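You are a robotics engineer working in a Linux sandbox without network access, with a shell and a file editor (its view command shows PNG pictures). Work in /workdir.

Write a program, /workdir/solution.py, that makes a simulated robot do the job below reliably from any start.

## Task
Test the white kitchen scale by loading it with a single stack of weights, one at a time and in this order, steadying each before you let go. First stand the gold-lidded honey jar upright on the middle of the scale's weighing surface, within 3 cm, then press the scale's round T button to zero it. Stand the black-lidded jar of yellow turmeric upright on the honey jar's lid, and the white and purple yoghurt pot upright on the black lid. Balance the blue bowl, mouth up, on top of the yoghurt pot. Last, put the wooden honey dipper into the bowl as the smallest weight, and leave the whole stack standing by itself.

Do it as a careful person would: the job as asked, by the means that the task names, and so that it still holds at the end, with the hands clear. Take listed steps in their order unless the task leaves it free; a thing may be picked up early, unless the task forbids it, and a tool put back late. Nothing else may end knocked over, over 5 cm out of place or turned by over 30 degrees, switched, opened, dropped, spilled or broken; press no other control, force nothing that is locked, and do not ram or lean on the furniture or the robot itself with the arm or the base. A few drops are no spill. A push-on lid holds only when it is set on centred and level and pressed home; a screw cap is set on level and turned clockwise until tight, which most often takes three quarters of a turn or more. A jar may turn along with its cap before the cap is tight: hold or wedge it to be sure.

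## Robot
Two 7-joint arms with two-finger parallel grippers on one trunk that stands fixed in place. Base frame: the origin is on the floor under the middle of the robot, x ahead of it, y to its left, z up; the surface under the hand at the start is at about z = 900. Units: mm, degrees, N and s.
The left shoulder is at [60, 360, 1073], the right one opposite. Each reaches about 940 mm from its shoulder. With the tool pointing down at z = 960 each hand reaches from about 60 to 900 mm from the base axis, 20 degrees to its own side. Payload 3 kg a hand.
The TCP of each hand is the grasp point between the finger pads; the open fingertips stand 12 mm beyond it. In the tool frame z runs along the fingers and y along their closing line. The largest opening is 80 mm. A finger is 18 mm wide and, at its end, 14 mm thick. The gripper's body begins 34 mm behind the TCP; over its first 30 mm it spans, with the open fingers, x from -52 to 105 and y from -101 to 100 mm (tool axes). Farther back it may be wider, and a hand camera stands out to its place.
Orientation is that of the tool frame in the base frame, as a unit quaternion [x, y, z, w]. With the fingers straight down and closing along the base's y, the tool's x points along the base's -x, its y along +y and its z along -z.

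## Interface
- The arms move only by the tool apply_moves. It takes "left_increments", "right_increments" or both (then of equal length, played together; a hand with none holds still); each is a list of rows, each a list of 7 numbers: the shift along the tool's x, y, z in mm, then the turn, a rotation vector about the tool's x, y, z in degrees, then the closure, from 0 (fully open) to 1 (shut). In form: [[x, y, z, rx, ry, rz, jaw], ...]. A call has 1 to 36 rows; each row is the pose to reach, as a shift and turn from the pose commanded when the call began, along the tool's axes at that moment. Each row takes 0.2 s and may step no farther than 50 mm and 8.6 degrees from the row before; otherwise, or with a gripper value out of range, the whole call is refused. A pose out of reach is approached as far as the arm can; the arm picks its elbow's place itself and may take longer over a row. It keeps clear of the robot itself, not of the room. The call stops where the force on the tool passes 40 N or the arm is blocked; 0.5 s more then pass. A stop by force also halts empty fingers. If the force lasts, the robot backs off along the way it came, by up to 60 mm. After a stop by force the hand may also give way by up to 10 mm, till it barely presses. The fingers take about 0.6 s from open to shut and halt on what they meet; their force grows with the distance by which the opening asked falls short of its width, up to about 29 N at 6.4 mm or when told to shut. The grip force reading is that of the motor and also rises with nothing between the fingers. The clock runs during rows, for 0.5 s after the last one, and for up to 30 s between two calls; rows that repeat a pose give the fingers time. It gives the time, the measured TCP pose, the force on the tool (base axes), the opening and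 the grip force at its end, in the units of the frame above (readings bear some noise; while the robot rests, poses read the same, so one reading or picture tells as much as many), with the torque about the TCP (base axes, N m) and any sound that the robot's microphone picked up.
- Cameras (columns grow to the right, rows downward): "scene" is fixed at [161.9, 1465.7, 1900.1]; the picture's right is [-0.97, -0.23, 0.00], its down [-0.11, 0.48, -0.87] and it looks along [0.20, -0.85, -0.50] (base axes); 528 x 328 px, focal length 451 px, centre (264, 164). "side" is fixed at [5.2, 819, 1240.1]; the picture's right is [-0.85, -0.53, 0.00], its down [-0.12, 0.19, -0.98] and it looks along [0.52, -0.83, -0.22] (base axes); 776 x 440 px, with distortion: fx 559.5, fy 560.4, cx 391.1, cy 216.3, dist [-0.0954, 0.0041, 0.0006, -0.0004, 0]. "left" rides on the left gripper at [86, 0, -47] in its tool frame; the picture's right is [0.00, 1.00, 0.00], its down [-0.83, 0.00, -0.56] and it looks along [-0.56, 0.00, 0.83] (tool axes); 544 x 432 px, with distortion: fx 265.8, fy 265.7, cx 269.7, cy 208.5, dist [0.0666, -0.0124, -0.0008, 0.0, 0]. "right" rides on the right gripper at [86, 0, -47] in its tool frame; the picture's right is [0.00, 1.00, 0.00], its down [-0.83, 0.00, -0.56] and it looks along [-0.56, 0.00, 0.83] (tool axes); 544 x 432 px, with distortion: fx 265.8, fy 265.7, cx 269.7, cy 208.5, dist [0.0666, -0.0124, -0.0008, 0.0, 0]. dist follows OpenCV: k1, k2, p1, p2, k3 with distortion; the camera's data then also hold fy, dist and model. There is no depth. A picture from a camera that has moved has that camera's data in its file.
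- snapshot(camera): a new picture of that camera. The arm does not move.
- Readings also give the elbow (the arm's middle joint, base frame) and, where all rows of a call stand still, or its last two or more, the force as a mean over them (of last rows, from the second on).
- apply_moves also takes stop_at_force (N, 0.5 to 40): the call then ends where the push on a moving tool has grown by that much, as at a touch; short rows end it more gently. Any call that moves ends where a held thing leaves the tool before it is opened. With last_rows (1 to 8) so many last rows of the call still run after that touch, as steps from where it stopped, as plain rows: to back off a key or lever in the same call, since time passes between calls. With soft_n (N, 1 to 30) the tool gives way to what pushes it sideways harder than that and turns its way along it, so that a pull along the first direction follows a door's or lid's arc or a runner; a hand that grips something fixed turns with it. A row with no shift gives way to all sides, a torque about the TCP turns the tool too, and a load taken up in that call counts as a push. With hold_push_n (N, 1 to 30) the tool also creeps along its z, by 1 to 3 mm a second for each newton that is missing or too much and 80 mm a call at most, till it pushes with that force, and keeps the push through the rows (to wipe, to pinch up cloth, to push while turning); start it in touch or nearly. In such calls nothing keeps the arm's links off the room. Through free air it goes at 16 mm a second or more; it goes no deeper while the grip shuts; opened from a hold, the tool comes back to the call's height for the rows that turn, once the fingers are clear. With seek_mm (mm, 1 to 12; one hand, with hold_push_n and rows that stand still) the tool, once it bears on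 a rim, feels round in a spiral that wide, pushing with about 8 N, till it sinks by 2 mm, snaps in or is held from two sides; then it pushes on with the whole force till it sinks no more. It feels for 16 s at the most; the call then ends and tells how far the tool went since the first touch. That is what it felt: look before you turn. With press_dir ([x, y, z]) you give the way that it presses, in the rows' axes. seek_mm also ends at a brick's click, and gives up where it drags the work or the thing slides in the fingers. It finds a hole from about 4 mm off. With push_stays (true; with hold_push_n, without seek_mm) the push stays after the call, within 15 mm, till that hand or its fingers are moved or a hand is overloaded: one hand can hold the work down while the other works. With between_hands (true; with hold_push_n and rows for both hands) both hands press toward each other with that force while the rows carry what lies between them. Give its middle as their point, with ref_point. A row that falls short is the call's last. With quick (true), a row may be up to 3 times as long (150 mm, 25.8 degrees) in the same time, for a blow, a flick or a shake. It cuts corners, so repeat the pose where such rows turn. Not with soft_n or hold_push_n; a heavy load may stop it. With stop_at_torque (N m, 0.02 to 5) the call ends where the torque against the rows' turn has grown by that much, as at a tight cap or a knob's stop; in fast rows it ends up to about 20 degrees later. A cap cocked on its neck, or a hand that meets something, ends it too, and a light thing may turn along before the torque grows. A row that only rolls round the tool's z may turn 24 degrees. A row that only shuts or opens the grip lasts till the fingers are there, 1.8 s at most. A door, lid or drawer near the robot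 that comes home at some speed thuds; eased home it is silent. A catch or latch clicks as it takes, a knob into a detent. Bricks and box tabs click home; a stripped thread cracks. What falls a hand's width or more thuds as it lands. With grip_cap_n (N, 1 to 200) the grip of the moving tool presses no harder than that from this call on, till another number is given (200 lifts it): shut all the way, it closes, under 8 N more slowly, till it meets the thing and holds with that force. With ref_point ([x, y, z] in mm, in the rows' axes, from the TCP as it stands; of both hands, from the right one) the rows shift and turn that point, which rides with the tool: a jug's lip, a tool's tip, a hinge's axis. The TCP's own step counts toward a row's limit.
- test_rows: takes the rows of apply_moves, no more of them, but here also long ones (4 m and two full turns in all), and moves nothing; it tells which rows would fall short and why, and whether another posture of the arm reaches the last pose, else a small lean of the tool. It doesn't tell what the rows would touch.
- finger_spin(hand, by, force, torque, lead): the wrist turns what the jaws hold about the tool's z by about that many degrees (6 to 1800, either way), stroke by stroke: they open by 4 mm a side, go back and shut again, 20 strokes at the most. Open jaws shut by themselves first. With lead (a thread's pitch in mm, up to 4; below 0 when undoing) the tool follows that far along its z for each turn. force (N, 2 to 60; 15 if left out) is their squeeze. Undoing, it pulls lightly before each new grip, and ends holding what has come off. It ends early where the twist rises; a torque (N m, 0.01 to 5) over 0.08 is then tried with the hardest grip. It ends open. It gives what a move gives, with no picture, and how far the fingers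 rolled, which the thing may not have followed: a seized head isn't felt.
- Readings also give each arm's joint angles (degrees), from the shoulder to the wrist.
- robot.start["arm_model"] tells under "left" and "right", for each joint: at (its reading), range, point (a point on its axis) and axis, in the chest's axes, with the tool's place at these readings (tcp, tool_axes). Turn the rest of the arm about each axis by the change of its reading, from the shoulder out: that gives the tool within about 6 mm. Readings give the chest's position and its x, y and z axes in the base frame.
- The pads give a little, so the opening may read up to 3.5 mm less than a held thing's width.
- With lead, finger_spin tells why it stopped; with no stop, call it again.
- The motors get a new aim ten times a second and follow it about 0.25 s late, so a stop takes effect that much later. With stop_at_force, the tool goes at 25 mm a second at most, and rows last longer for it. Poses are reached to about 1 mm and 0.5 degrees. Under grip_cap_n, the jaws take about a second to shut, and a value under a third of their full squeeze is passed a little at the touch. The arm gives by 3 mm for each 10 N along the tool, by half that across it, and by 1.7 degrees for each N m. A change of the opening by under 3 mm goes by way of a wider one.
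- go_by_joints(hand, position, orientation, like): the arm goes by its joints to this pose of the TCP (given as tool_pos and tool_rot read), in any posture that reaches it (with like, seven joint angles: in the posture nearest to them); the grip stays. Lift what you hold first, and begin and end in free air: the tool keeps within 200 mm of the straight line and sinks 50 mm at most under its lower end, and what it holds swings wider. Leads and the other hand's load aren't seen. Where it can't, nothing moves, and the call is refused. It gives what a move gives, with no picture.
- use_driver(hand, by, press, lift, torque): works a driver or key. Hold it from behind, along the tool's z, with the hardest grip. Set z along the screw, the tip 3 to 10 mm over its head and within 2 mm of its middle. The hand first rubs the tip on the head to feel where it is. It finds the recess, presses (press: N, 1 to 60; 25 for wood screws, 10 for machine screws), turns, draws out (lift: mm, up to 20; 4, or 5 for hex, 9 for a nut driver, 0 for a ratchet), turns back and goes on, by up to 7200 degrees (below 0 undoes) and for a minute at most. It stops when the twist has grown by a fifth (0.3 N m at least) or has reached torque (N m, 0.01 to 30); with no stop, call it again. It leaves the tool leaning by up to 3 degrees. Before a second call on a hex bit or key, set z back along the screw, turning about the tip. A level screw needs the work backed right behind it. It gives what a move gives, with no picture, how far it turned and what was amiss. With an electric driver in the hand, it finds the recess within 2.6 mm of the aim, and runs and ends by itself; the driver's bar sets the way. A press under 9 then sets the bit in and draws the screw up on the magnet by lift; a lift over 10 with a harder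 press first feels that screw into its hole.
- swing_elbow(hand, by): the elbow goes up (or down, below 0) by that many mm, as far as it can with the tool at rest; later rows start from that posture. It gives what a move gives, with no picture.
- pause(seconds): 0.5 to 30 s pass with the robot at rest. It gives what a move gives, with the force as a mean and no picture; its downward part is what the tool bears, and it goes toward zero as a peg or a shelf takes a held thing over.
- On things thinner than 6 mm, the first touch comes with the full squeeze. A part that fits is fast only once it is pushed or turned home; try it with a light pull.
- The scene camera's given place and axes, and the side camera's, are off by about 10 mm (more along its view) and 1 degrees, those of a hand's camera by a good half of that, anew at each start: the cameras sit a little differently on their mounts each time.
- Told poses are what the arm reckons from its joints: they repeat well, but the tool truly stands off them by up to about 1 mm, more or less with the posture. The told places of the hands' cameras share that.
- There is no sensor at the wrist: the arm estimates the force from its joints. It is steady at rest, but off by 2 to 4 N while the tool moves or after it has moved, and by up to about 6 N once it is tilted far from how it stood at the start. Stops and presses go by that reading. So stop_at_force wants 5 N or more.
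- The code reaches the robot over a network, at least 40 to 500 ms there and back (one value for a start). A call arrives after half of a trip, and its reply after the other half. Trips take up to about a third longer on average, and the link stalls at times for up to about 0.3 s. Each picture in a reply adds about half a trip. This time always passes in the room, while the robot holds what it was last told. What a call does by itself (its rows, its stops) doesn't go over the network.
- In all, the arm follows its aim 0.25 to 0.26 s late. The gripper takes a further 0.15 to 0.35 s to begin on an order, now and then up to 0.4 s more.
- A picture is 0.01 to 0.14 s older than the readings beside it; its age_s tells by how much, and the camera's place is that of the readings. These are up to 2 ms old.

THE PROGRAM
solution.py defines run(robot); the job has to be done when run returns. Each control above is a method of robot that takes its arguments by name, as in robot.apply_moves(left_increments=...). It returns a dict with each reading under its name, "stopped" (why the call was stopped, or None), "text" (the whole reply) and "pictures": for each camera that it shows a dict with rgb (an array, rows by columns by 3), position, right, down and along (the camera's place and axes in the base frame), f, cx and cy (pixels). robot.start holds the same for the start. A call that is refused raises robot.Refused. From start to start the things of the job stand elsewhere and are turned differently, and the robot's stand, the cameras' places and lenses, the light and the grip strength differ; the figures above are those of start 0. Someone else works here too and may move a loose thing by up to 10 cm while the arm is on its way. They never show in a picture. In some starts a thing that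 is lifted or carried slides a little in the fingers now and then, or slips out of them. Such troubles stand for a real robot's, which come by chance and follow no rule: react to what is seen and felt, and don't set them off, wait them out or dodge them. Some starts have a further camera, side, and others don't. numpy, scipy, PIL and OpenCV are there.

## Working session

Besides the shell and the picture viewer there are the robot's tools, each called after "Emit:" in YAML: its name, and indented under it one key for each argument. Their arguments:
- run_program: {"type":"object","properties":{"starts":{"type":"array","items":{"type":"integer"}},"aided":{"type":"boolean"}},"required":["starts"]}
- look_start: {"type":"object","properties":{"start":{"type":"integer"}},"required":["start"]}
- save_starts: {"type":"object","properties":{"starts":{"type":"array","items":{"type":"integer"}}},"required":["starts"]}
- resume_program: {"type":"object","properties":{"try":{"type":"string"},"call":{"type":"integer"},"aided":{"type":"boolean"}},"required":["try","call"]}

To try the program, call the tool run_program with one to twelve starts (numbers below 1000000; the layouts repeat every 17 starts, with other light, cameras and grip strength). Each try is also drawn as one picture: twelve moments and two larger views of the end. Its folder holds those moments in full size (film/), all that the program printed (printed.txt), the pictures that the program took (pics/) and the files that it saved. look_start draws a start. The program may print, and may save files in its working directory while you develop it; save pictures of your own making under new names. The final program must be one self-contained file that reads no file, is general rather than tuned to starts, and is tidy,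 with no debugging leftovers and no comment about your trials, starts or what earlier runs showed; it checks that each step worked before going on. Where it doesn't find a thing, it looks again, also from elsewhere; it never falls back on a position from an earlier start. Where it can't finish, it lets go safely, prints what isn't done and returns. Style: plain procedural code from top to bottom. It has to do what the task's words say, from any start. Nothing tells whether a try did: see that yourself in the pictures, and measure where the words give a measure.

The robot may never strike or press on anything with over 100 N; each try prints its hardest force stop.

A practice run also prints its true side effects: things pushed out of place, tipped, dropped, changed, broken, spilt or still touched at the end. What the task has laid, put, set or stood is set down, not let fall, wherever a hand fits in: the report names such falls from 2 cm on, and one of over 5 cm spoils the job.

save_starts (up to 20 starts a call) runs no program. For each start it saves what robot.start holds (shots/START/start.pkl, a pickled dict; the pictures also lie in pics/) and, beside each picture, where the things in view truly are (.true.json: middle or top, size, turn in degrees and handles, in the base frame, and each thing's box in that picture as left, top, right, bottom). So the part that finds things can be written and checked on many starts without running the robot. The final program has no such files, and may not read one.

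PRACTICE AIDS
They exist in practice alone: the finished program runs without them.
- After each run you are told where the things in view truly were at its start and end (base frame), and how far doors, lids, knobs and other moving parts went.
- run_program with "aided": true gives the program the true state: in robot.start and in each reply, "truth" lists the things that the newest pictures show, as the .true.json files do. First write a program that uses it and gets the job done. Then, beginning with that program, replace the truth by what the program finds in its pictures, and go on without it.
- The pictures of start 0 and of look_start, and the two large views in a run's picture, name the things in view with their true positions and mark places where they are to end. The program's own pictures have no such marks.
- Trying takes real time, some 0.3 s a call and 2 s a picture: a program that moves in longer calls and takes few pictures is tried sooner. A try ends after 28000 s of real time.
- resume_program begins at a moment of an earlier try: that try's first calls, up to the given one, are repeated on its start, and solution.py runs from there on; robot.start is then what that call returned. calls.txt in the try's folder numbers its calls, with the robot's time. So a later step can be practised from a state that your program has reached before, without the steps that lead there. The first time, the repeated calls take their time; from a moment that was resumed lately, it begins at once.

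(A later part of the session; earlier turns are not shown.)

View /workdir/dev/m_right.png

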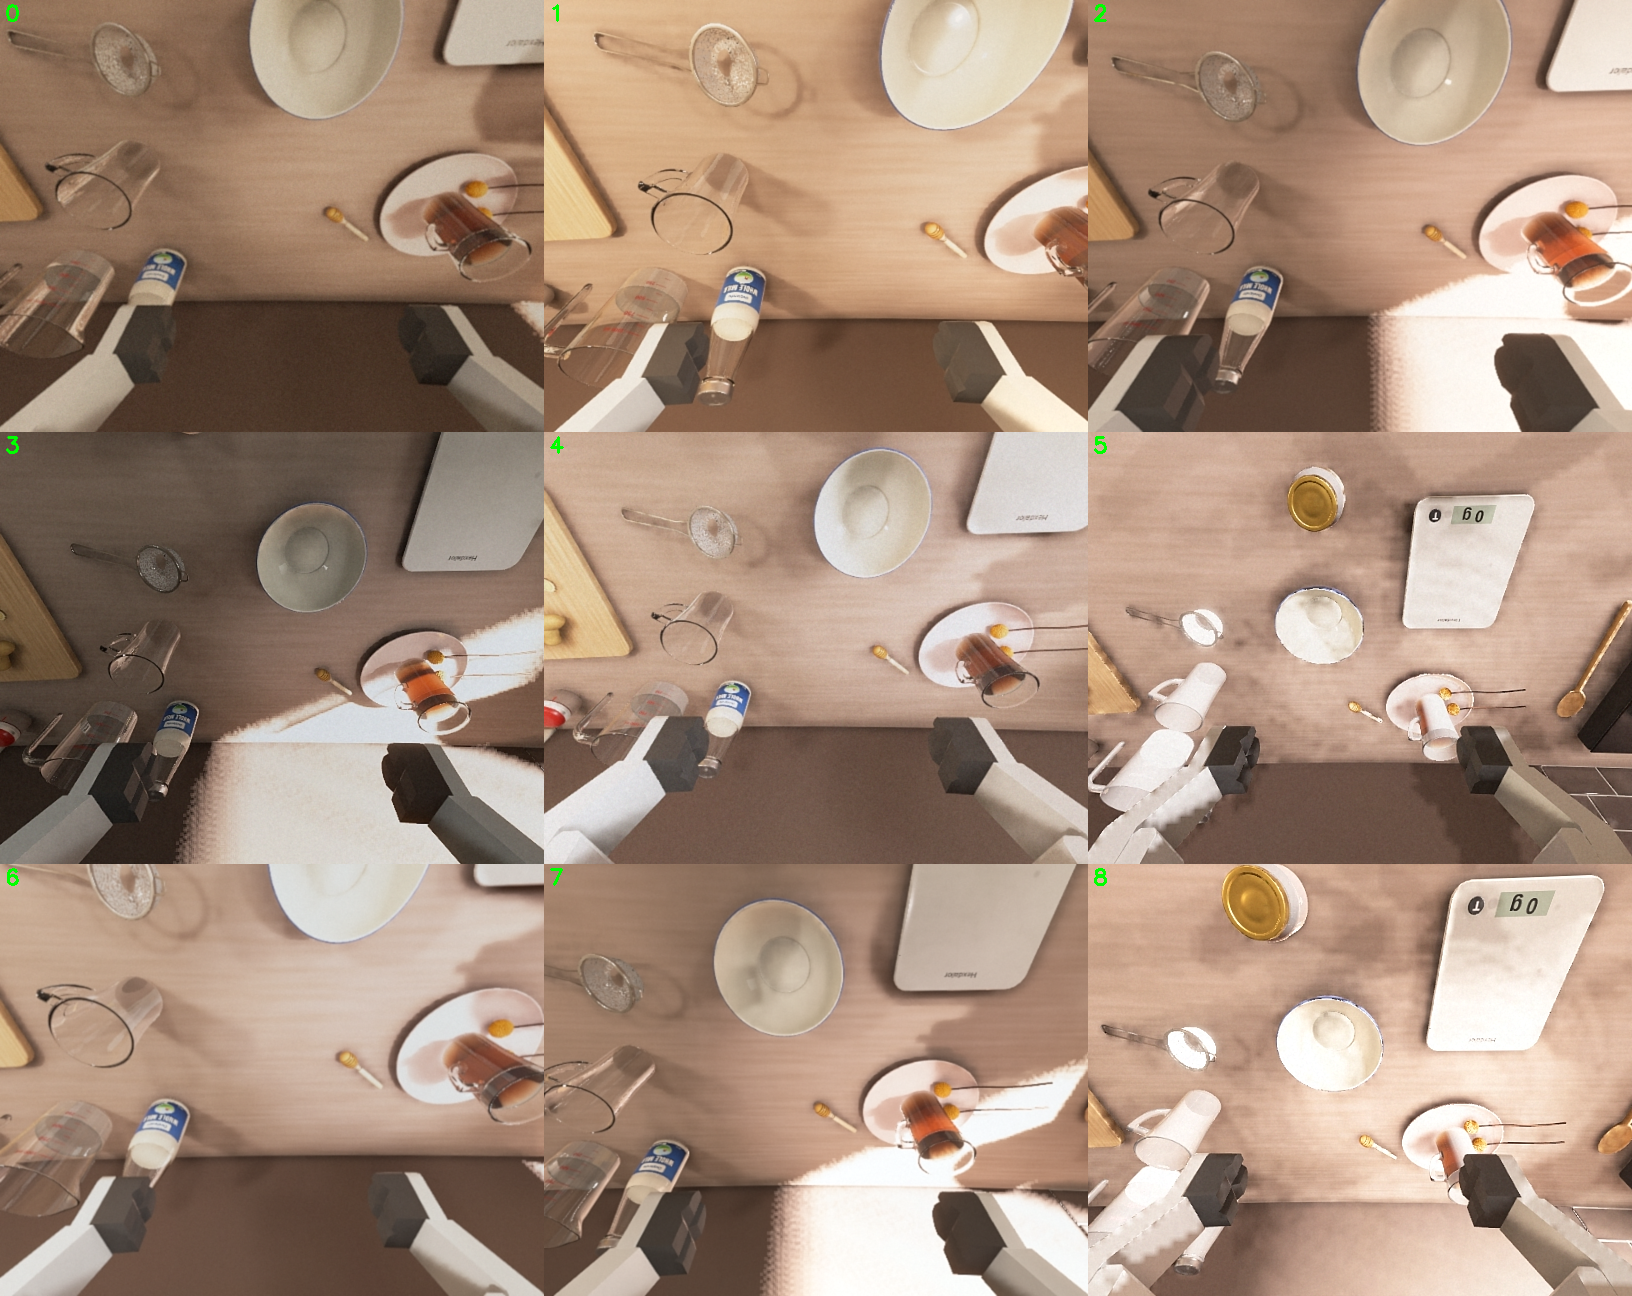

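View /workdir/dev/m_left.png

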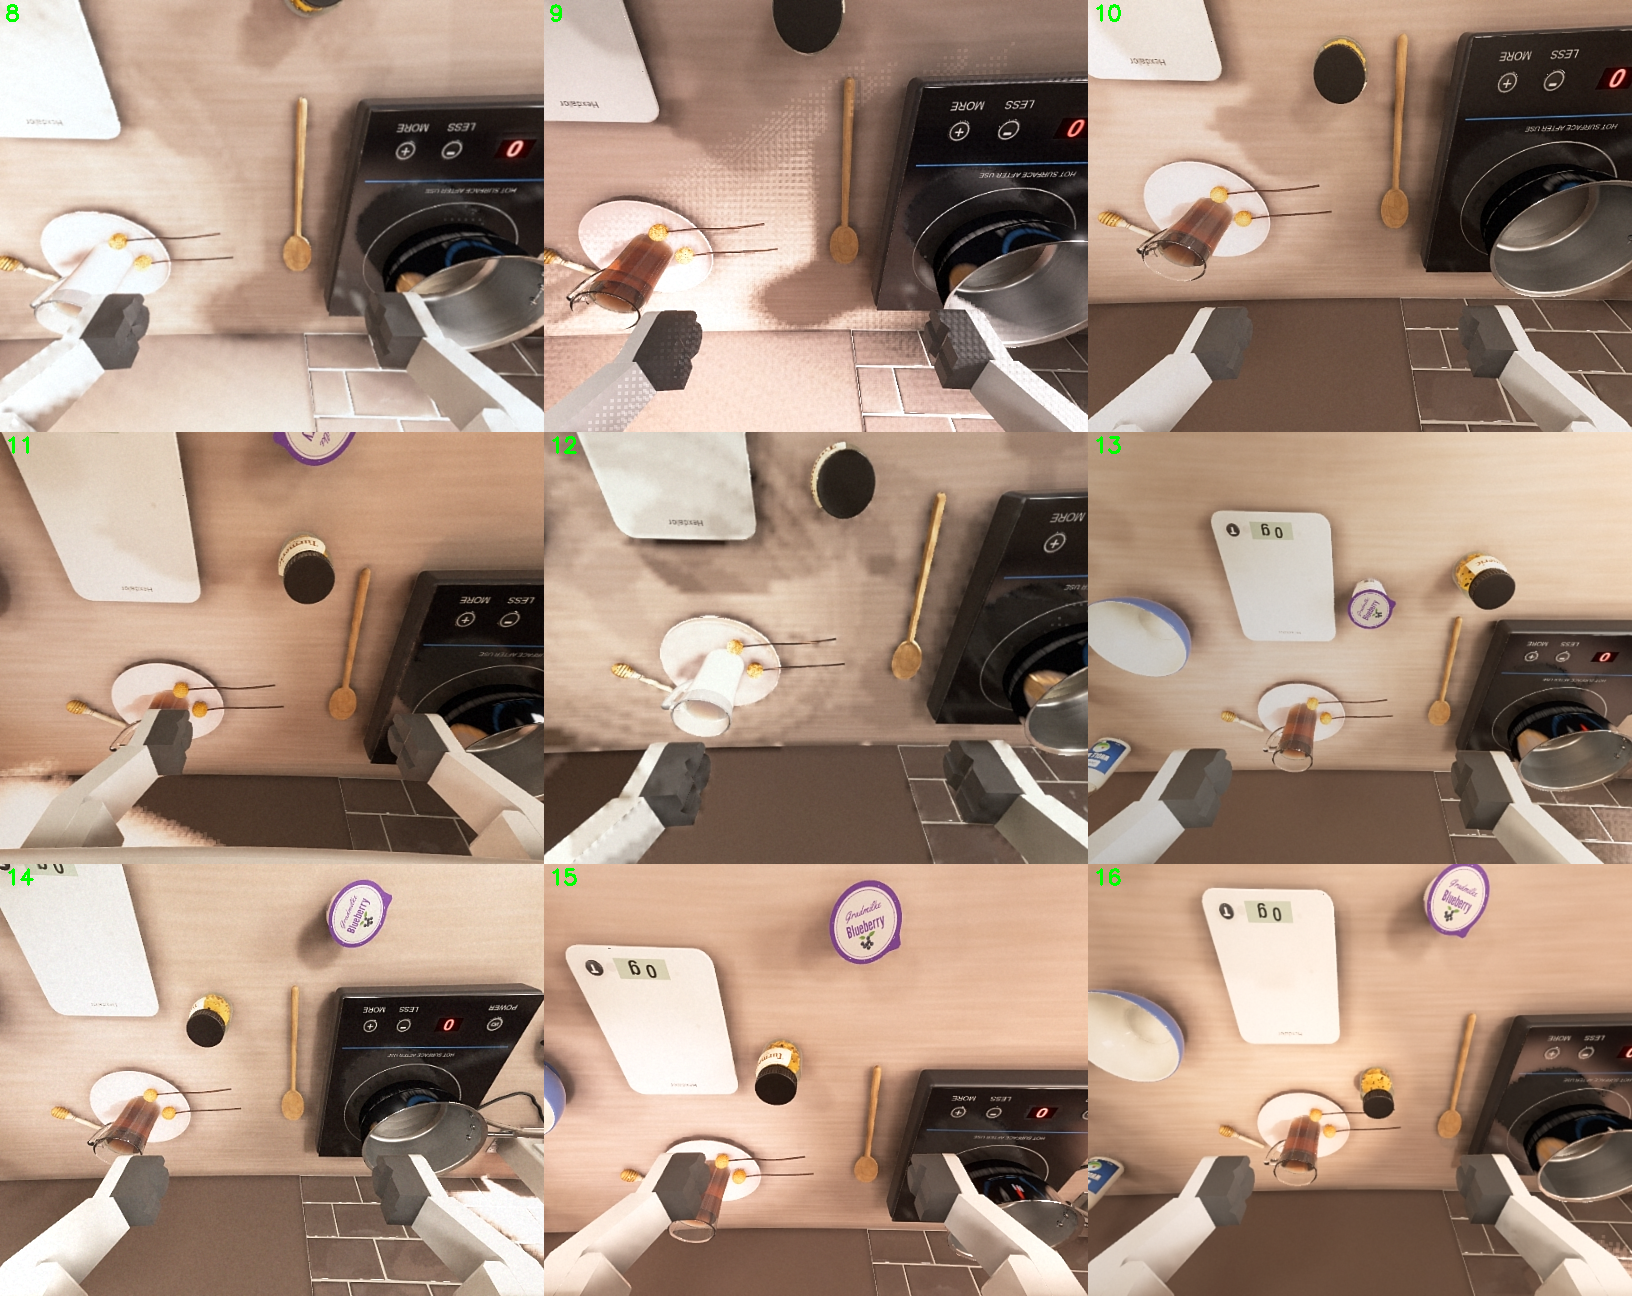

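View /workdir/dev/m_side.png

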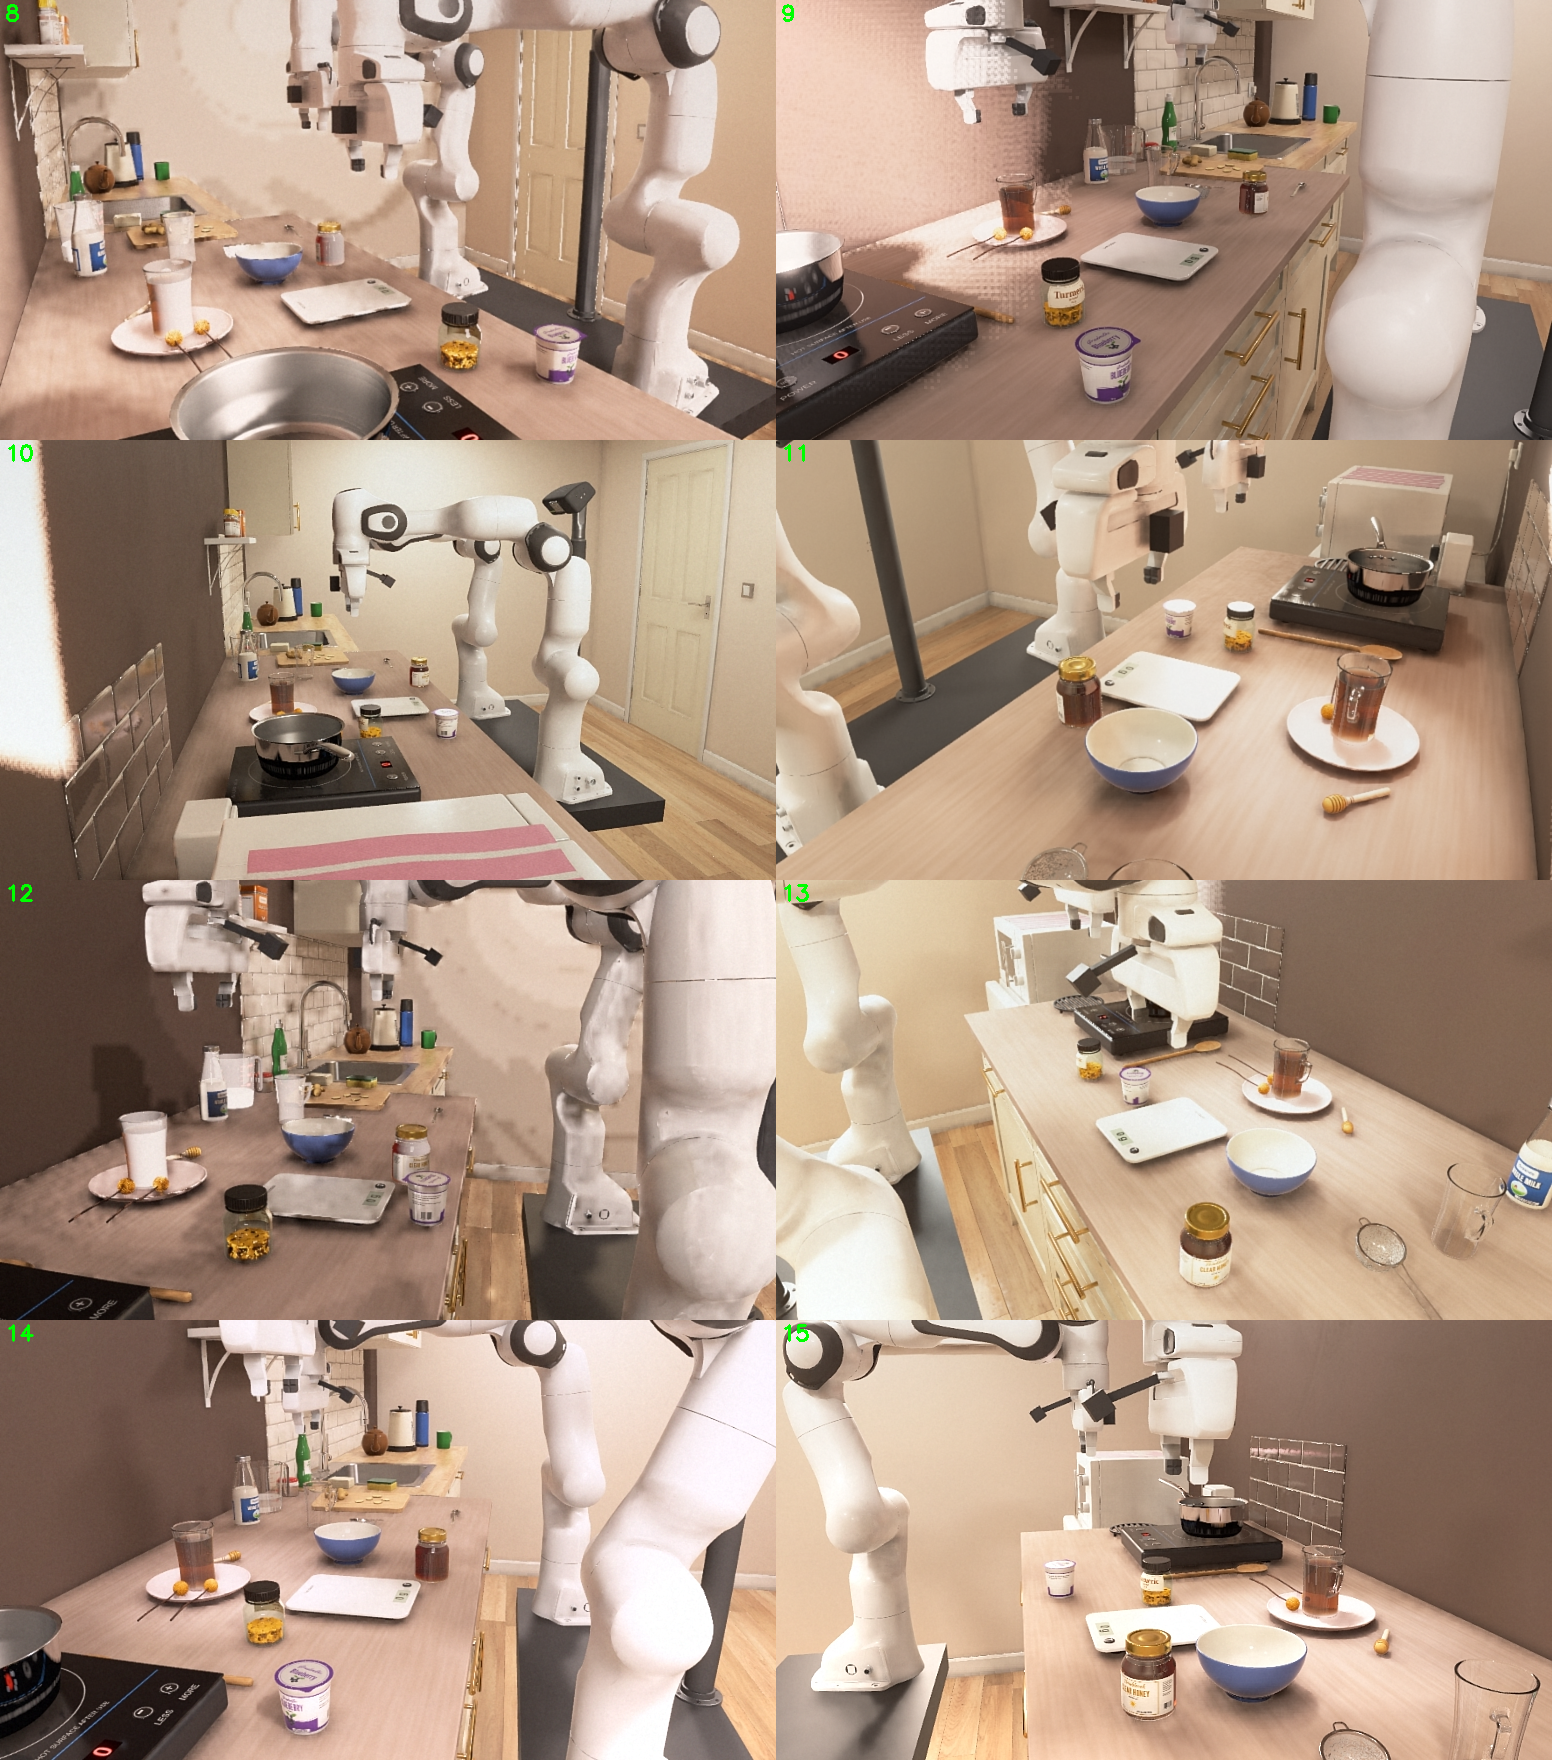

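```bash
cd /workdir; python3 - <<'E'
import pickle,numpy as np
from scipy.spatial.transform import Rotation as Rot
np.set_printoptions(precision=2,suppress=True,linewidth=200)
for i in range(17):
    s=pickle.load(open(f'shots/{i}/start.pkl','rb'))
    o=[]
    for h in ('left','right'):
        p=s['pictures'][h];R=Rot.from_quat(s[h+'_tool_rot']).as_matrix()
        c=R.T@(p['position']-s[h+'_tool_pos']); a=R.T@p['along']; r=R.T@p['right']
        o.append(f"{c} tilt {np.degrees(np.arctan2(-a[0],a[2])):.1f} {a[1]:.3f} r{r} f{p['f']} {p['cx']} {p['cy']} q{s[h+'_tool_rot']}")
    print(i,o[0]); print('  ',o[1])
E
cat > solution.py <<'E'
import numpy as np, pickle, os, time
from scipy.spatial.transform import Rotation as Rot

def pose(r,h):
    return np.array(r[h+'_tool_pos'],float), Rot.from_quat(r[h+'_tool_rot'])

def down(yaw=0,pitch=0):
    return Rot.from_euler('z',yaw,degrees=True)*Rot.from_euler('y',pitch,degrees=True)*Rot.from_quat([0,1,0,0])

def rows(r,h,p,R,jaw,n=None):
    p0,R0=pose(r,h)
    d=R0.inv().apply(np.array(p)-p0); w=np.degrees((R0.inv()*R).as_rotvec())
    n=n or int(max(np.linalg.norm(d)/40,np.linalg.norm(w)/7))+1
    return [list(d*k/n)+list(w*k/n)+[jaw] for k in range(1,n+1)]

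def run(robot):
    print(os.getcwd(), os.listdir('.'), dir(robot), os.path.exists('/workdir/dev'))
    r=robot.start
    print(r.keys())
    out=[]
    L=rows(r,'left',[430,300,1300],down(0,25),0,12);R=rows(r,'right',[430,-300,1300],down(0,25),0,12)
    print(robot.test_rows(left_increments=L,right_increments=R))
    t=time.time()
    r=robot.apply_moves(left_increments=L,right_increments=R)
    print(time.time()-t, r['text'], r.keys(), r['pictures'].keys())
    out.append(r)
    for c in ('left','right'):
        t=time.time()
        s=robot.snapshot(camera=c); print(time.time()-t, s['text'], s.keys(), s['pictures'].keys()); out.append(s)
    for p,yaw,pitch in (([927,-198,912],0,0),([927,-198,912],0,-20),([927,-198,912],48,0),([977,-198,912],0,-30),([283,-137,980],0,0),([588,50,1300],0,0),([588,100,1400],0,0),([438,0,1450],0,20)):
        print(p,yaw,pitch,robot.test_rows(right_increments=rows(r,'right',p,down(yaw,pitch),0,1)))
    r=robot.apply_moves(right_increments=rows(r,'right',[500,-200,1200],down(0,10),0))
    print(r['text'], r['pictures'].keys())
    r=robot.go_by_joints(hand='right',position=[500,-200,1300],orientation=list(down(30,10).as_quat()))
    print(r['text'], r['pictures'].keys())
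    r=robot.pause(seconds=1)
    print(r['text'], r['pictures'].keys())
    pickle.dump(out,open('out.pkl','wb'))
E
```

```text
0 [ 85.1  -0.2 -47. ] tilt 34.2 0.001 r[ 0.  1. -0.] f265.8 269.7 208.5 q[0.0, 1.0, 0.0, 0.0]
   [ 86.01   0.53 -47.87] tilt 34.1 0.001 r[ 0.  1. -0.] f265.8 269.7 208.5 q[0.001, 1.0, 0.0, 0.001]
1 [ 85.     0.13 -47.  ] tilt 34.2 0.002 r[ 0.  1. -0.] f265.8 269.7 208.5 q[0.001, 1.0, 0.0, 0.0]
   [ 86.1    0.23 -47.4 ] tilt 34.2 0.002 r[ 0.  1. -0.] f265.8 269.7 208.5 q[0.001, 1.0, 0.0, 0.0]
2 [ 85.21  -0.48 -46.87] tilt 34.1 0.001 r[0. 1. 0.] f265.8 269.7 208.5 q[0.001, 1.0, 0.001, 0.001]
   [ 85.4    0.3  -47.63] tilt 34.2 0.000 r[ 0.  1. -0.] f265.8 269.7 208.5 q[0.0, 1.0, 0.0, -0.001]
3 [ 85.2   -0.63 -46.7 ] tilt 34.2 0.000 r[0. 1. 0.] f265.8 269.7 208.5 q[-0.001, 1.0, 0.0, 0.0]
   [ 85.4    0.53 -47.8 ] tilt 34.2 0.000 r[0. 1. 0.] f265.8 269.7 208.5 q[0.001, 1.0, 0.0, 0.0]
4 [ 84.7   0.2 -46.7] tilt 34.1 0.000 r[0. 1. 0.] f265.8 269.7 208.5 q[0.0, 1.0, 0.0, 0.0]
   [ 85.7   0.5 -47.8] tilt 34.2 -0.000 r[0. 1. 0.] f265.8 269.7 208.5 q[0.0, 1.0, 0.0, 0.0]
5 [ 86.71   0.4  -46.67] tilt 34.1 0.001 r[-0.  1. -0.] f265.8 269.7 208.5 q[0.0, 1.0, 0.0, 0.001]
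   [ 86.   -0.5 -47.7] tilt 34.2 0.001 r[ 0.  1. -0.] f265.8 269.7 208.5 q[0.0, 1.0, 0.0, 0.0]
6 [ 85.8    0.87 -47.  ] tilt 34.2 0.000 r[-0.  1. -0.] f265.8 269.7 208.5 q[-0.001, 1.0, 0.001, 0.0]
   [ 86.2   0.  -47.6] tilt 34.2 0.001 r[ 0.  1. -0.] f265.8 269.7 208.5 q[0.0, 1.0, 0.0, 0.0]
7 [ 85.9  -0.8 -46.7] tilt 34.1 -0.001 r[-0.  1.  0.] f265.8 269.7 208.5 q[0.0, 1.0, 0.0, 0.0]
   [ 85.3  -0.5 -47.7] tilt 34.1 -0.001 r[-0.  1.  0.] f265.8 269.7 208.5 q[0.0, 1.0, 0.0, 0.0]
8 [ 85.1   0.8 -46.5] tilt 34.2 0.001 r[ 0.  1. -0.] f265.8 269.7 208.5 q[0.0, 1.0, 0.0, 0.0]
   [ 86.3   0.7 -47.8] tilt 34.2 0.001 r[ 0.  1. -0.] f265.8 269.7 208.5 q[0.0, 1.0, 0.0, 0.0]
9 [ 86.4   0.1 -46.9] tilt 34.3 -0.001 r[-0.  1.  0.] f265.8 269.7 208.5 q[0.0, 1.0, 0.0, 0.0]
   [ 85.8  -0.5 -47.5] tilt 34.2 -0.002 r[-0.  1.  0.] f265.8 269.7 208.5 q[0.0, 1.0, 0.0, 0.0]
10 [ 86.01  -0.8  -46.77] tilt 34.1 -0.001 r[-0.  1.  0.] f265.8 269.7 208.5 q[0.0, 1.0, 0.0, 0.001]
   [ 85.2   -0.3  -47.77] tilt 34.2 -0.000 r[0. 1. 0.] f265.8 269.7 208.5 q[0.0, 1.0, 0.0, 0.001]
11 [ 86.    0.6 -47.1] tilt 34.1 -0.002 r[-0.  1.  0.] f265.8 269.7 208.5 q[0.0, 1.0, 0.0, 0.0]
   [ 86.2   0.  -47.8] tilt 34.2 -0.002 r[-0.  1.  0.] f265.8 269.7 208.5 q[0.0, 1.0, 0.0, 0.0]
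12 [ 85.9    1.05 -46.8 ] tilt 34.2 0.002 r[ 0.  1. -0.] f265.8 269.7 208.5 q[-0.002, 1.0, -0.001, 0.0]
   [ 86.09   0.17 -47.43] tilt 34.3 0.001 r[ 0.  1. -0.] f265.8 269.7 208.5 q[-0.001, 1.0, 0.0, -0.001]
13 [ 86.7   0.  -46.7] tilt 34.2 -0.001 r[-0.  1.  0.] f265.8 269.7 208.5 q[0.0, 1.0, 0.0, 0.0]
   [ 85.9   -0.57 -47.7 ] tilt 34.2 0.000 r[ 0.  1. -0.] f265.8 269.7 208.5 q[0.001, 1.0, 0.0, 0.0]
14 [ 85.2   -0.57 -46.8 ] tilt 34.2 0.001 r[ 0.  1. -0.] f265.8 269.7 208.5 q[0.001, 1.0, 0.0, 0.0]
   [ 85.11   0.41 -47.57] tilt 34.2 0.000 r[-0.  1. -0.] f265.8 269.7 208.5 q[0.0, 1.0, -0.001, 0.001]
15 [ 86.1  -0.8 -46.6] tilt 34.2 -0.001 r[-0.  1.  0.] f265.8 269.7 208.5 q[0.0, 1.0, 0.0, 0.0]
   [ 85.4  -0.2 -47.6] tilt 34.3 -0.002 r[-0.  1.  0.] f265.8 269.7 208.5 q[0.0, 1.0, 0.0, 0.0]
16 [ 85.89   0.7  -46.93] tilt 34.2 0.001 r[-0.  1. -0.] f265.8 269.7 208.5 q[0.0, 1.0, 0.0, -0.001]
   [ 86.4   0.3 -47.5] tilt 34.2 0.001 r[-0.  1. -0.] f265.8 269.7 208.5 q[0.0, 1.0, 0.0, 0.0]
```

Emit:
run_program:
  starts: [0]
  aided: true

```text
start 0: the program ran to its end; ended at 9 s after 15 calls; force stops 0; side effects: none; picture: runs/002_start0/film.png
truly, at the start (base frame, mm): honey jar middle [367.0, -266.0, 948.0], turned 114.0 degrees; kitchen scale pan top [438.0, 0.0, 918.0], turned -90.0 degrees; kitchen scale tare button middle [334.0, -55.0, 919.0], slid to -0.0 (shut 0.0, open 2.0); turmeric jar middle [578.0, 158.0, 943.0], turned -170.0 degrees; lid middle [367.0, -266.0, 992.0], turned 114.0 degrees; yoghurt pot middle [336.0, 325.0, 934.0], turned -123.0 degrees; black jar lid middle [578.0, 158.0, 982.0], turned -170.0 degrees; cereal bowl middle [500.0, -233.0, 934.0], turned -90.0 degrees; honey dipper middle [777.0, -148.0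, 908.0], turned -132.0 degrees; wooden spoon middle [630.0, 315.0, 908.0], turned 2.0 degrees; cooktop plus key middle [528.0, 426.0, 958.0], slid to -0.0 (shut 0.0, open 2.0); dried flower middle [743.0, 125.0, 922.0], turned -90.0 degrees; cooktop minus key middle [528.0, 477.0, 958.0], slid to -0.0 (shut 0.0, open 2.0); dried flower middle [694.0, 104.0, 921.0], turned -90.0 degrees; glass mug middle [740.0, -12.0, 969.0], turned -90.0 degrees; steel saucepan middle [680.0, 607.0, 1020.0], turned 106.0 degrees
truly, at the end (base frame, mm): honey jar middle [367.0, -266.0, 948.0], turned 114.0 degrees; kitchen scale pan top [438.0, 0.0, 918.0], turned -90.0 degrees; kitchen scale tare button middle [334.0, -55.0, 919.0], slid to -0.0 (shut 0.0, open 2.0); turmeric jar middle [578.0, 158.0, 943.0], turned -170.0 degrees; lid middle [367.0, -266.0, 992.0], turned 114.0 degrees; yoghurt pot middle [336.0, 325.0, 934.0], turned -123.0 degrees; black jar lid middle [578.0, 158.0, 982.0], turned -170.0 degrees; cereal bowl middle [500.0, -233.0, 934.0], turned -90.0 degrees; honey dipper middle [777.0, -148.0, 908.0], turned -132.0 degrees; cooktop plus key middle [528.0, 426.0, 958.0], slid to -0.0 (shut 0.0, open 2.0); cooktop minus key middle [528.0, 477.0, 958.0], slid to -0.0 (shut 0.0, open 2.0); kitchen scale middle [420.0, 0.0, 909.0], turned -90.0 degrees
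truly, parts that move: kitchen scale tare button slides from 0 (shut) to 2 (open) mm: -0 at the start, -0 to -0 on the way, -0 at the end; cooktop plus key slides from 0 (shut) to 2 (open) mm: -0 at the start, -0 to -0 on the way, -0 at the end; cooktop minus key slides from 0 (shut) to 2 (open) mm: -0 at the start, -0 to -0 on the way, -0 at the end
924.0], 'size': [184.0, 65.0, 47.0], 'yaw': 82.0, 'tilt': 0, 'foot_top_z': [900.0, 947.0], 'handles': [[509.0, -540.0, 914.0]]}], 'pictures': {}}
clock: 6.0
left_tool_pos: [430.0, 299.8, 1300.3]
left_tool_rot: [0.001, 0.976, 0.002, -0.218]
left_wrist_force: [-1.1, -0.7, -1.7]
left_ft_torque: [0.02, -0.01, -0.12]
left_gripper_width: 80.0
left_grasp_force: 0.0
left_joint angles: [5.7, -12.8, 1.3, 96.4, 3.6, 121.5, 8.0]
left_elbow: [70.0, 356.8, 1398.7]
right_tool_pos: [498.7, -198.8, 1200.4]
right_tool_rot: [-0.002, 0.996, 0.0, -0.09]
right_wrist_force: [0.7, 0.8, 0.7]
right_ft_torque: [-0.13, 0.27, 0.02]
right_gripper_width: 80.0
right_grasp_force: 0.0
right_joint angles: [7.0, -10.6, 10.6, 109.6, 4.9, 90.8, 16.7]
right_elbow: [79.1, -341.9, 1399.2]
right joints allow a turn about the tool's z of: [100.0, -230.0]
chest position: [-0.2, -0.3, 1073.0]
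chest axes: [[1.0, 0.0, 0.0002], [0.0, 1.0, 0.0002], [-0.0002, -0.0002, 1.0]] dict_keys([])
clock: 7.5
left_tool_pos: [430.2, 300.0, 1300.3]
left_tool_rot: [0.001, 0.976, 0.002, -0.218]
left_wrist_force: [-1.0, -1.0, -0.3]
left_ft_torque: [0.06, -0.34, -0.15]
left_gripper_width: 80.0
left_grasp_force: 0.1
left_joint angles: [5.7, -12.9, 1.3, 96.4, 3.6, 121.4, 8.0]
left_elbow: [70.0, 356.8, 1398.7]
right_tool_pos: [499.6, -199.8, 1299.3]
right_tool_rot: [-0.259, 0.962, -0.024, -0.084]
right_wrist_force: [-1.0, 1.3, -1.3]
right_ft_torque: [-0.22, 0.04, -0.1]
right_gripper_width: 80.0
right_grasp_force: 0.0
right_joint angles: [28.7, -7.1, -7.0, 91.2, -2.6, 105.7, -8.8]
right_elbow: [102.1, -349.0, 1397.2]
chest position: [0.0, -0.1, 1073.0]
chest axes: [[1.0, 0.0, 0.0], [0.0, 1.0, 0.0], [0.0, 0.0, 1.0]] dict_keys([])
clock: 9.1
left_tool_pos: [430.2, 300.0, 1300.3]
left_tool_rot: [0.001, 0.976, 0.002, -0.218]
left_wrist_force: [-1.3, -1.4, -0.5]
left_mean force: [-1.1, -1.37, -0.56]
left_ft_torque: [0.07, -0.38, -0.2]
left_gripper_width: 80.0
left_grasp_force: 0.0
left_joint angles: [5.7, -12.9, 1.3, 96.4, 3.6, 121.5, 8.0]
left_elbow: [70.0, 356.8, 1398.7]
right_tool_pos: [499.6, -199.9, 1300.4]
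right_tool_rot: [-0.258, 0.962, -0.024, -0.084]
right_wrist_force: [-0.6, 1.2, -0.9]
right_mean force: [-0.74, 1.64, -0.85]
right_ft_torque: [-0.21, 0.03, -0.12]
right_gripper_width: 80.0
right_grasp_force: 0.1
right_joint angles: [28.6, -7.0, -7.0, 90.9, -2.6, 106.0, -8.7]
right_elbow: [102.0, -348.1, 1397.1]
chest position: [0.0, -0.1, 1073.0]
chest axes: [[1.0, 0.0, 0.0], [0.0, 1.0, 0.0], [0.0, 0.0, 1.0]] dict_keys([])
```

```bash
cd /workdir; ls -R runs/002_start0 | head -40; cat runs/002_start0/calls.txt | cut -c1-200; sed -e "s/'truth': .*//" runs/002_start0/printed.txt | cut -c1-700 | grep -v -e ^left_ -e ^right_ -e ^chest | head -50
```

```text
runs/002_start0:
calls.txt
film
film.png
out.pkl
pics
printed.txt
solution.py

runs/002_start0/film:
00_0s.png
01_0s.png
02_0s.png
03_6s.png
04_6s.png
05_6s.png
06_6s.png
07_6s.png
08_6s.png
09_9s.png
10_9s.png
11_9s.png

runs/002_start0/pics:
000_left.json
000_left.png
000_right.json
000_right.png
000_scene.json
000_scene.png
000_side.json
000_side.png
003_left.json
003_left.png
004_right.json
004_right.png
1 0.1 s test_rows
2 3.1 s apply_moves
3 3.3 s snapshot
4 3.5 s snapshot
5 3.7 s test_rows
6 3.8 s test_rows
7 4.0 s test_rows
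8 4.1 s test_rows
9 4.2 s test_rows
10 4.4 s test_rows
11 4.5 s test_rows
12 4.6 s test_rows
13 6.0 s apply_moves
14 7.5 s go_by_joints
15 9.1 s pause
/workdir/runs/002_start0 ['.link', 'solution.py', 'printed.txt', 'pics'] ['Refused', '__class__', '__delattr__', '__dict__', '__dir__', '__doc__', '__eq__', '__firstlineno__', '__format__', '__ge__', '__getattr__', '__getattribute__', '__getstate__', '__gt__', '__hash__', '__init__', '__init_subclass__', '__le__', '__lt__', '__module__', '__ne__', '__new__', '__reduce__', '__reduce_ex__', '__repr__', '__setattr__', '__sizeof__', '__static_attributes__', '__str__', '__subclasshook__', '__weakref__', '_answer', '_n', 'start'] True
dict_keys(['stopped', 'text', 'clock', 'left_tool_pos', 'left_tool_rot', 'left_wrist_force', 'left_ft_torque', 'left_gripper_width', 'left_grasp_force', 'left_joint angles', 'left_elbow', 'right_tool_pos', 'right_tool_rot', 'right_wrist_force', 'right_ft_torque', 'right_gripper_width', 'right_grasp_force', 'right_joint angles', 'right_elbow', 'chest position', 'chest axes', 'truth', 'pictures', 'arm_model'])
{'stopped': None, 'text': 'every row is in reach', 'every row is in reach': '', 
2.336996078491211 clock: 3.1
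left joints allow a turn about the tool's z of: [220.0, -110.0]
right joints allow a turn about the tool's z of: [110.0, -220.0]
1.1067249774932861 taken dict_keys(['stopped', 'text', 'taken', 'truth', 'pictures']) dict_keys(['left'])
1.0048975944519043 taken dict_keys(['stopped', 'text', 'taken', 'truth', 'pictures']) dict_keys(['right'])
[927, -198, 912] 0 0 {'stopped': None, 'text': 'right hand would fall short: row 1 (row 1: the arm is stretched; short by 134.0 mm and 5.0 degrees; no clear posture reaches the last pose from here)', 'right hand would fall short': 'row 1 (row 1: the arm is stretched; short by 134.0 mm and 5.0 degrees; no clear posture reaches the last pose from here)', 
[927, -198, 912] 0 -20 {'stopped': None, 'text': 'right hand would fall short: row 1 (row 1: the arm is stretched; short by 17.0 mm and 1.0 degrees; no clear posture reaches the last pose from here)', 'right hand would fall short': 'row 1 (row 1: the arm is stretched; short by 17.0 mm and 1.0 degrees; no clear posture reaches the last pose from here)', 
[927, -198, 912] 48 0 {'stopped': None, 'text': 'right hand would fall short: row 1 (row 1: the arm is stretched; short by 134.0 mm and 11.0 degrees; no clear posture reaches the last pose from here)', 'right hand would fall short': 'row 1 (row 1: the arm is stretched; short by 134.0 mm and 11.0 degrees; no clear posture reaches the last pose from here)', 
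[977, -198, 912] 0 -30 {'stopped': None, 'text': 'right hand would fall short: row 1 (row 1: the arm is stretched; short by 55.0 mm and 4.0 degrees; no clear posture reaches the last pose from here)', 'right hand would fall short': 'row 1 (row 1: the arm is stretched; short by 55.0 mm and 4.0 degrees; no clear posture reaches the last pose from here)', 
[283, -137, 980] 0 0 {'stopped': None, 'text': 'every row is in reach', 'every row is in reach': '', 
[588, 50, 1300] 0 0 {'stopped': None, 'text': 'right hand would fall short: row 1 (row 1: the arm is stretched; short by 9.0 mm and 1.0 degrees; no clear posture reaches the last pose from here; it does with the tool turned by [11.0, -11.0, 0.0] degrees about the base axes)', 'right hand would fall short': 'row 1 (row 1: the arm is stretched; short by 9.0 mm and 1.0 degrees; no clear posture reaches the last pose from here; it does with the tool turned by [11.0, -11.0, 0.0] degrees about the base axes)', 
[588, 100, 1400] 0 0 {'stopped': None, 'text': 'right hand would fall short: row 1 (row 1: the arm is stretched; short by 154.0 mm and 8.0 degrees; no clear posture reaches the last pose from here)', 'right hand would fall short': 'row 1 (row 1: the arm is stretched; short by 154.0 mm and 8.0 degrees; no clear posture reaches the last pose from here)', 
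[438, 0, 1450] 0 20 {'stopped': None, 'text': 'right hand would fall short: row 1 (row 1: the arm is stretched; short by 73.0 mm and 1.0 degrees; no clear posture reaches the last pose from here; it does with the tool turned by [20.0, -21.0, -7.0] degrees about the base axes)', 'right hand would fall short': 'row 1 (row 1: the arm is stretched; short by 73.0 mm and 1.0 degrees; no clear posture reaches the last pose from here; it does with the tool turned by [20.0, -21.0, -7.0] degrees about the base axes)', 
clock: 6.0
right joints allow a turn about the tool's z of: [100.0, -230.0]
clock: 7.5
clock: 9.1
```

```bash
cd /workdir; cat > dev/lib.py <<'E'
import numpy as np, pickle, os, time
from scipy.spatial.transform import Rotation as Rot
np.set_printoptions(precision=1,suppress=True,linewidth=200)
DOWN=Rot.from_quat([0,1,0,0])
def down(yaw=0,pitch=0,roll=0):
    return Rot.from_euler('ZYX',[yaw,pitch,roll],degrees=True)*DOWN
class B:
    def __init__(s,robot):
        s.robot=robot; s.r=robot.start; s.jaw={'left':0,'right':0}; s.log=[]; s.T={}
        for h in s.jaw:
            if s.r[h+'_grasp_force']>5: s.jaw[h]=1
        s.upd(robot.start)
    def upd(s,r):
        for t in r.get('truth',[]):
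            if t['name']=='lid' and t['size'][0]<50: continue
            s.T[t['name']]=t
    def pose(s,h):
        return np.array(s.r[h+'_tool_pos'],float), Rot.from_quat(s.r[h+'_tool_rot'])
    def rows(s,h,p,R,speed=35,n=None):
        p0,R0=s.pose(h)
        d=R0.inv().apply(np.array(p)-p0); w=np.degrees((R0.inv()*R).as_rotvec())
        n=n or int(max(np.linalg.norm(d)/speed,np.linalg.norm(w)/(speed*.2))*1.25)+2
        u=np.linspace(0,1,n+1); v=np.minimum(1,np.minimum(u[1:],1-u[:-1])/0.2); f=np.cumsum(v)/v.sum()
        return [list(d*k)+list(w*k)+[s.jaw[h]] for k in f]
    def go(s,h,p,R=None,speed=35,**kw):
        R=R or s.pose(h)[1]
        while True:
            rows=s.rows(h,p,R,speed)
            s.r=s.robot.apply_moves(**{h+'_increments':rows[:36]},**kw)
            if s.r['stopped'] or len(rows)<=36: break
        q,Q=s.pose(h)
        e=np.linalg.norm(q-p); a=np.degrees((Q.inv()*R).magnitude())
        if s.r['stopped'] or e>2 or a>1: print('go',h,np.array(p),'->',q,'ang %.1f'%a,s.r['stopped'],s.r[h+'_wrist_force'])
        return s.r['stopped']
    def grip(s,h,j,n=1,**kw):
        s.jaw[h]=j
        s.r=s.robot.apply_moves(**{h+'_increments':[[0,0,0,0,0,0,j]]*n},**kw)
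        print('grip',h,j,s.r[h+'_gripper_width'],s.r[h+'_grasp_force'],s.r[h+'_wrist_force'],s.r['stopped'])
    def snap(s,c,tag=''):
        r=s.robot.snapshot(camera=c); s.upd(r)
        s.log.append(dict(tag=tag,cam=c,pic=r['pictures'][c],truth=r.get('truth'),r={k:v for k,v in s.r.items() if k not in('pictures','truth','text','arm_model')}))
        pickle.dump(s.log,open('log.pkl','wb'))
        return r
    def show(s,*names):
        for n in names:
            t=s.T.get(n)
            if t: print('   ',n,t.get('centre',t.get('top')),'yaw',t.get('yaw'),'tilt',t.get('tilt'),t.get('foot_top_z'),t.get('now',''))
    def c(s,n):
        t=s.T[n]; return np.array(t.get('centre',t.get('top')))
    def ok(s,h,*poses):
        p0,R0=s.pose(h)
        rows=[list(R0.inv().apply(np.array(p)-p0))+list(np.degrees((R0.inv()*R).as_rotvec()))+[s.jaw[h]] for p,R in poses]
        return s.robot.test_rows(**{h+'_increments':rows})['text']
    def rest(s,h):
        s.r=s.robot.pause(seconds=0.6); print('rest',h,s.pose(h)[0],s.r[h+'_mean force'],s.r[h+'_ft_torque'],s.r[h+'_gripper_width'])
E
cat > solution.py <<'E'
import sys; sys.path.insert(0,'/workdir/dev')
from lib import *
def run(robot):
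    b=B(robot)
    b.go('left',[430,300,1300],down(0,25)); b.go('right',[430,-300,1300],down(0,25))
    b.snap('left','survey'); b.snap('right','survey')
    pan=b.c('kitchen scale pan'); top=918
    for name,h,H,dz in (('honey jar','right',99,9),('turmeric jar','left',89,9),('yoghurt pot','left',67,14)):
        c=b.c(name); R=down(0)
        b.go(h,[c[0],c[1],900+H+90],down(0,10)); b.snap(h,name+' look'); c=b.c(name)
        b.go(h,[c[0],c[1],900+H+30],R); b.snap(h,name+' near'); c=b.c(name)
        b.go(h,[c[0],c[1],900+H-dz],R,15); b.rest(h)
        b.grip(h,1); b.snap(h,name+' grip'); b.show(name)
        b.go(h,[c[0],c[1],top+H+30],R,20); b.rest(h); b.snap(h,name+' lift'); b.show(name)
        b.go(h,[pan[0],pan[1],top+H+10],R,25); b.rest(h); b.snap(h,name+' over'); b.show(name)
        b.go(h,[pan[0],pan[1],top+H-dz-15],R,3,stop_at_force=5); b.rest(h); b.snap(h,name+' down'); b.show(name)
        b.grip(h,0); b.go(h,[pan[0],pan[1],top+H+40],R,20)
        b.go(h,[pan[0],pan[1],top+H+90],down(0,10)); b.snap(h,name+' placed'); b.show(name,'lid','black jar lid')
        top+=H
        if name=='honey jar':
            t=b.c('kitchen scale tare button'); R=down(28)
            b.go(h,[t[0],t[1],1080],down(0,25)); b.snap(h,'display')
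            b.grip(h,1)
            b.go(h,[t[0],t[1],1060],R);b.go(h,[t[0],t[1],945],R); b.rest(h)
            b.go(h,[t[0],t[1],920],R,3,stop_at_force=8); b.rest(h); b.snap(h,'press'); b.show('kitchen scale tare button')
            b.go(h,[t[0],t[1],1080],R); b.grip(h,0); b.go(h,[t[0],t[1],1080],down(0,25)); b.snap(h,'display')
        b.go(h,[430,300 if h=='left' else -300,1300],down(0,25))
    h='right'; c=b.c('cereal bowl')
    b.go(h,[c[0]-60,c[1]-60,1150],down(45,0))
    b.go(h,[c[0]-110,c[1]-110,1010],down(45,-15)); b.snap(h,'bowl side')
    b.go(h,[c[0]-60,c[1]-60,1150],down(45,0))
    b.go(h,[c[0],c[1],1120],down(0,25)); b.snap(h,'bowl top')
E
```

```text
(no output)
```

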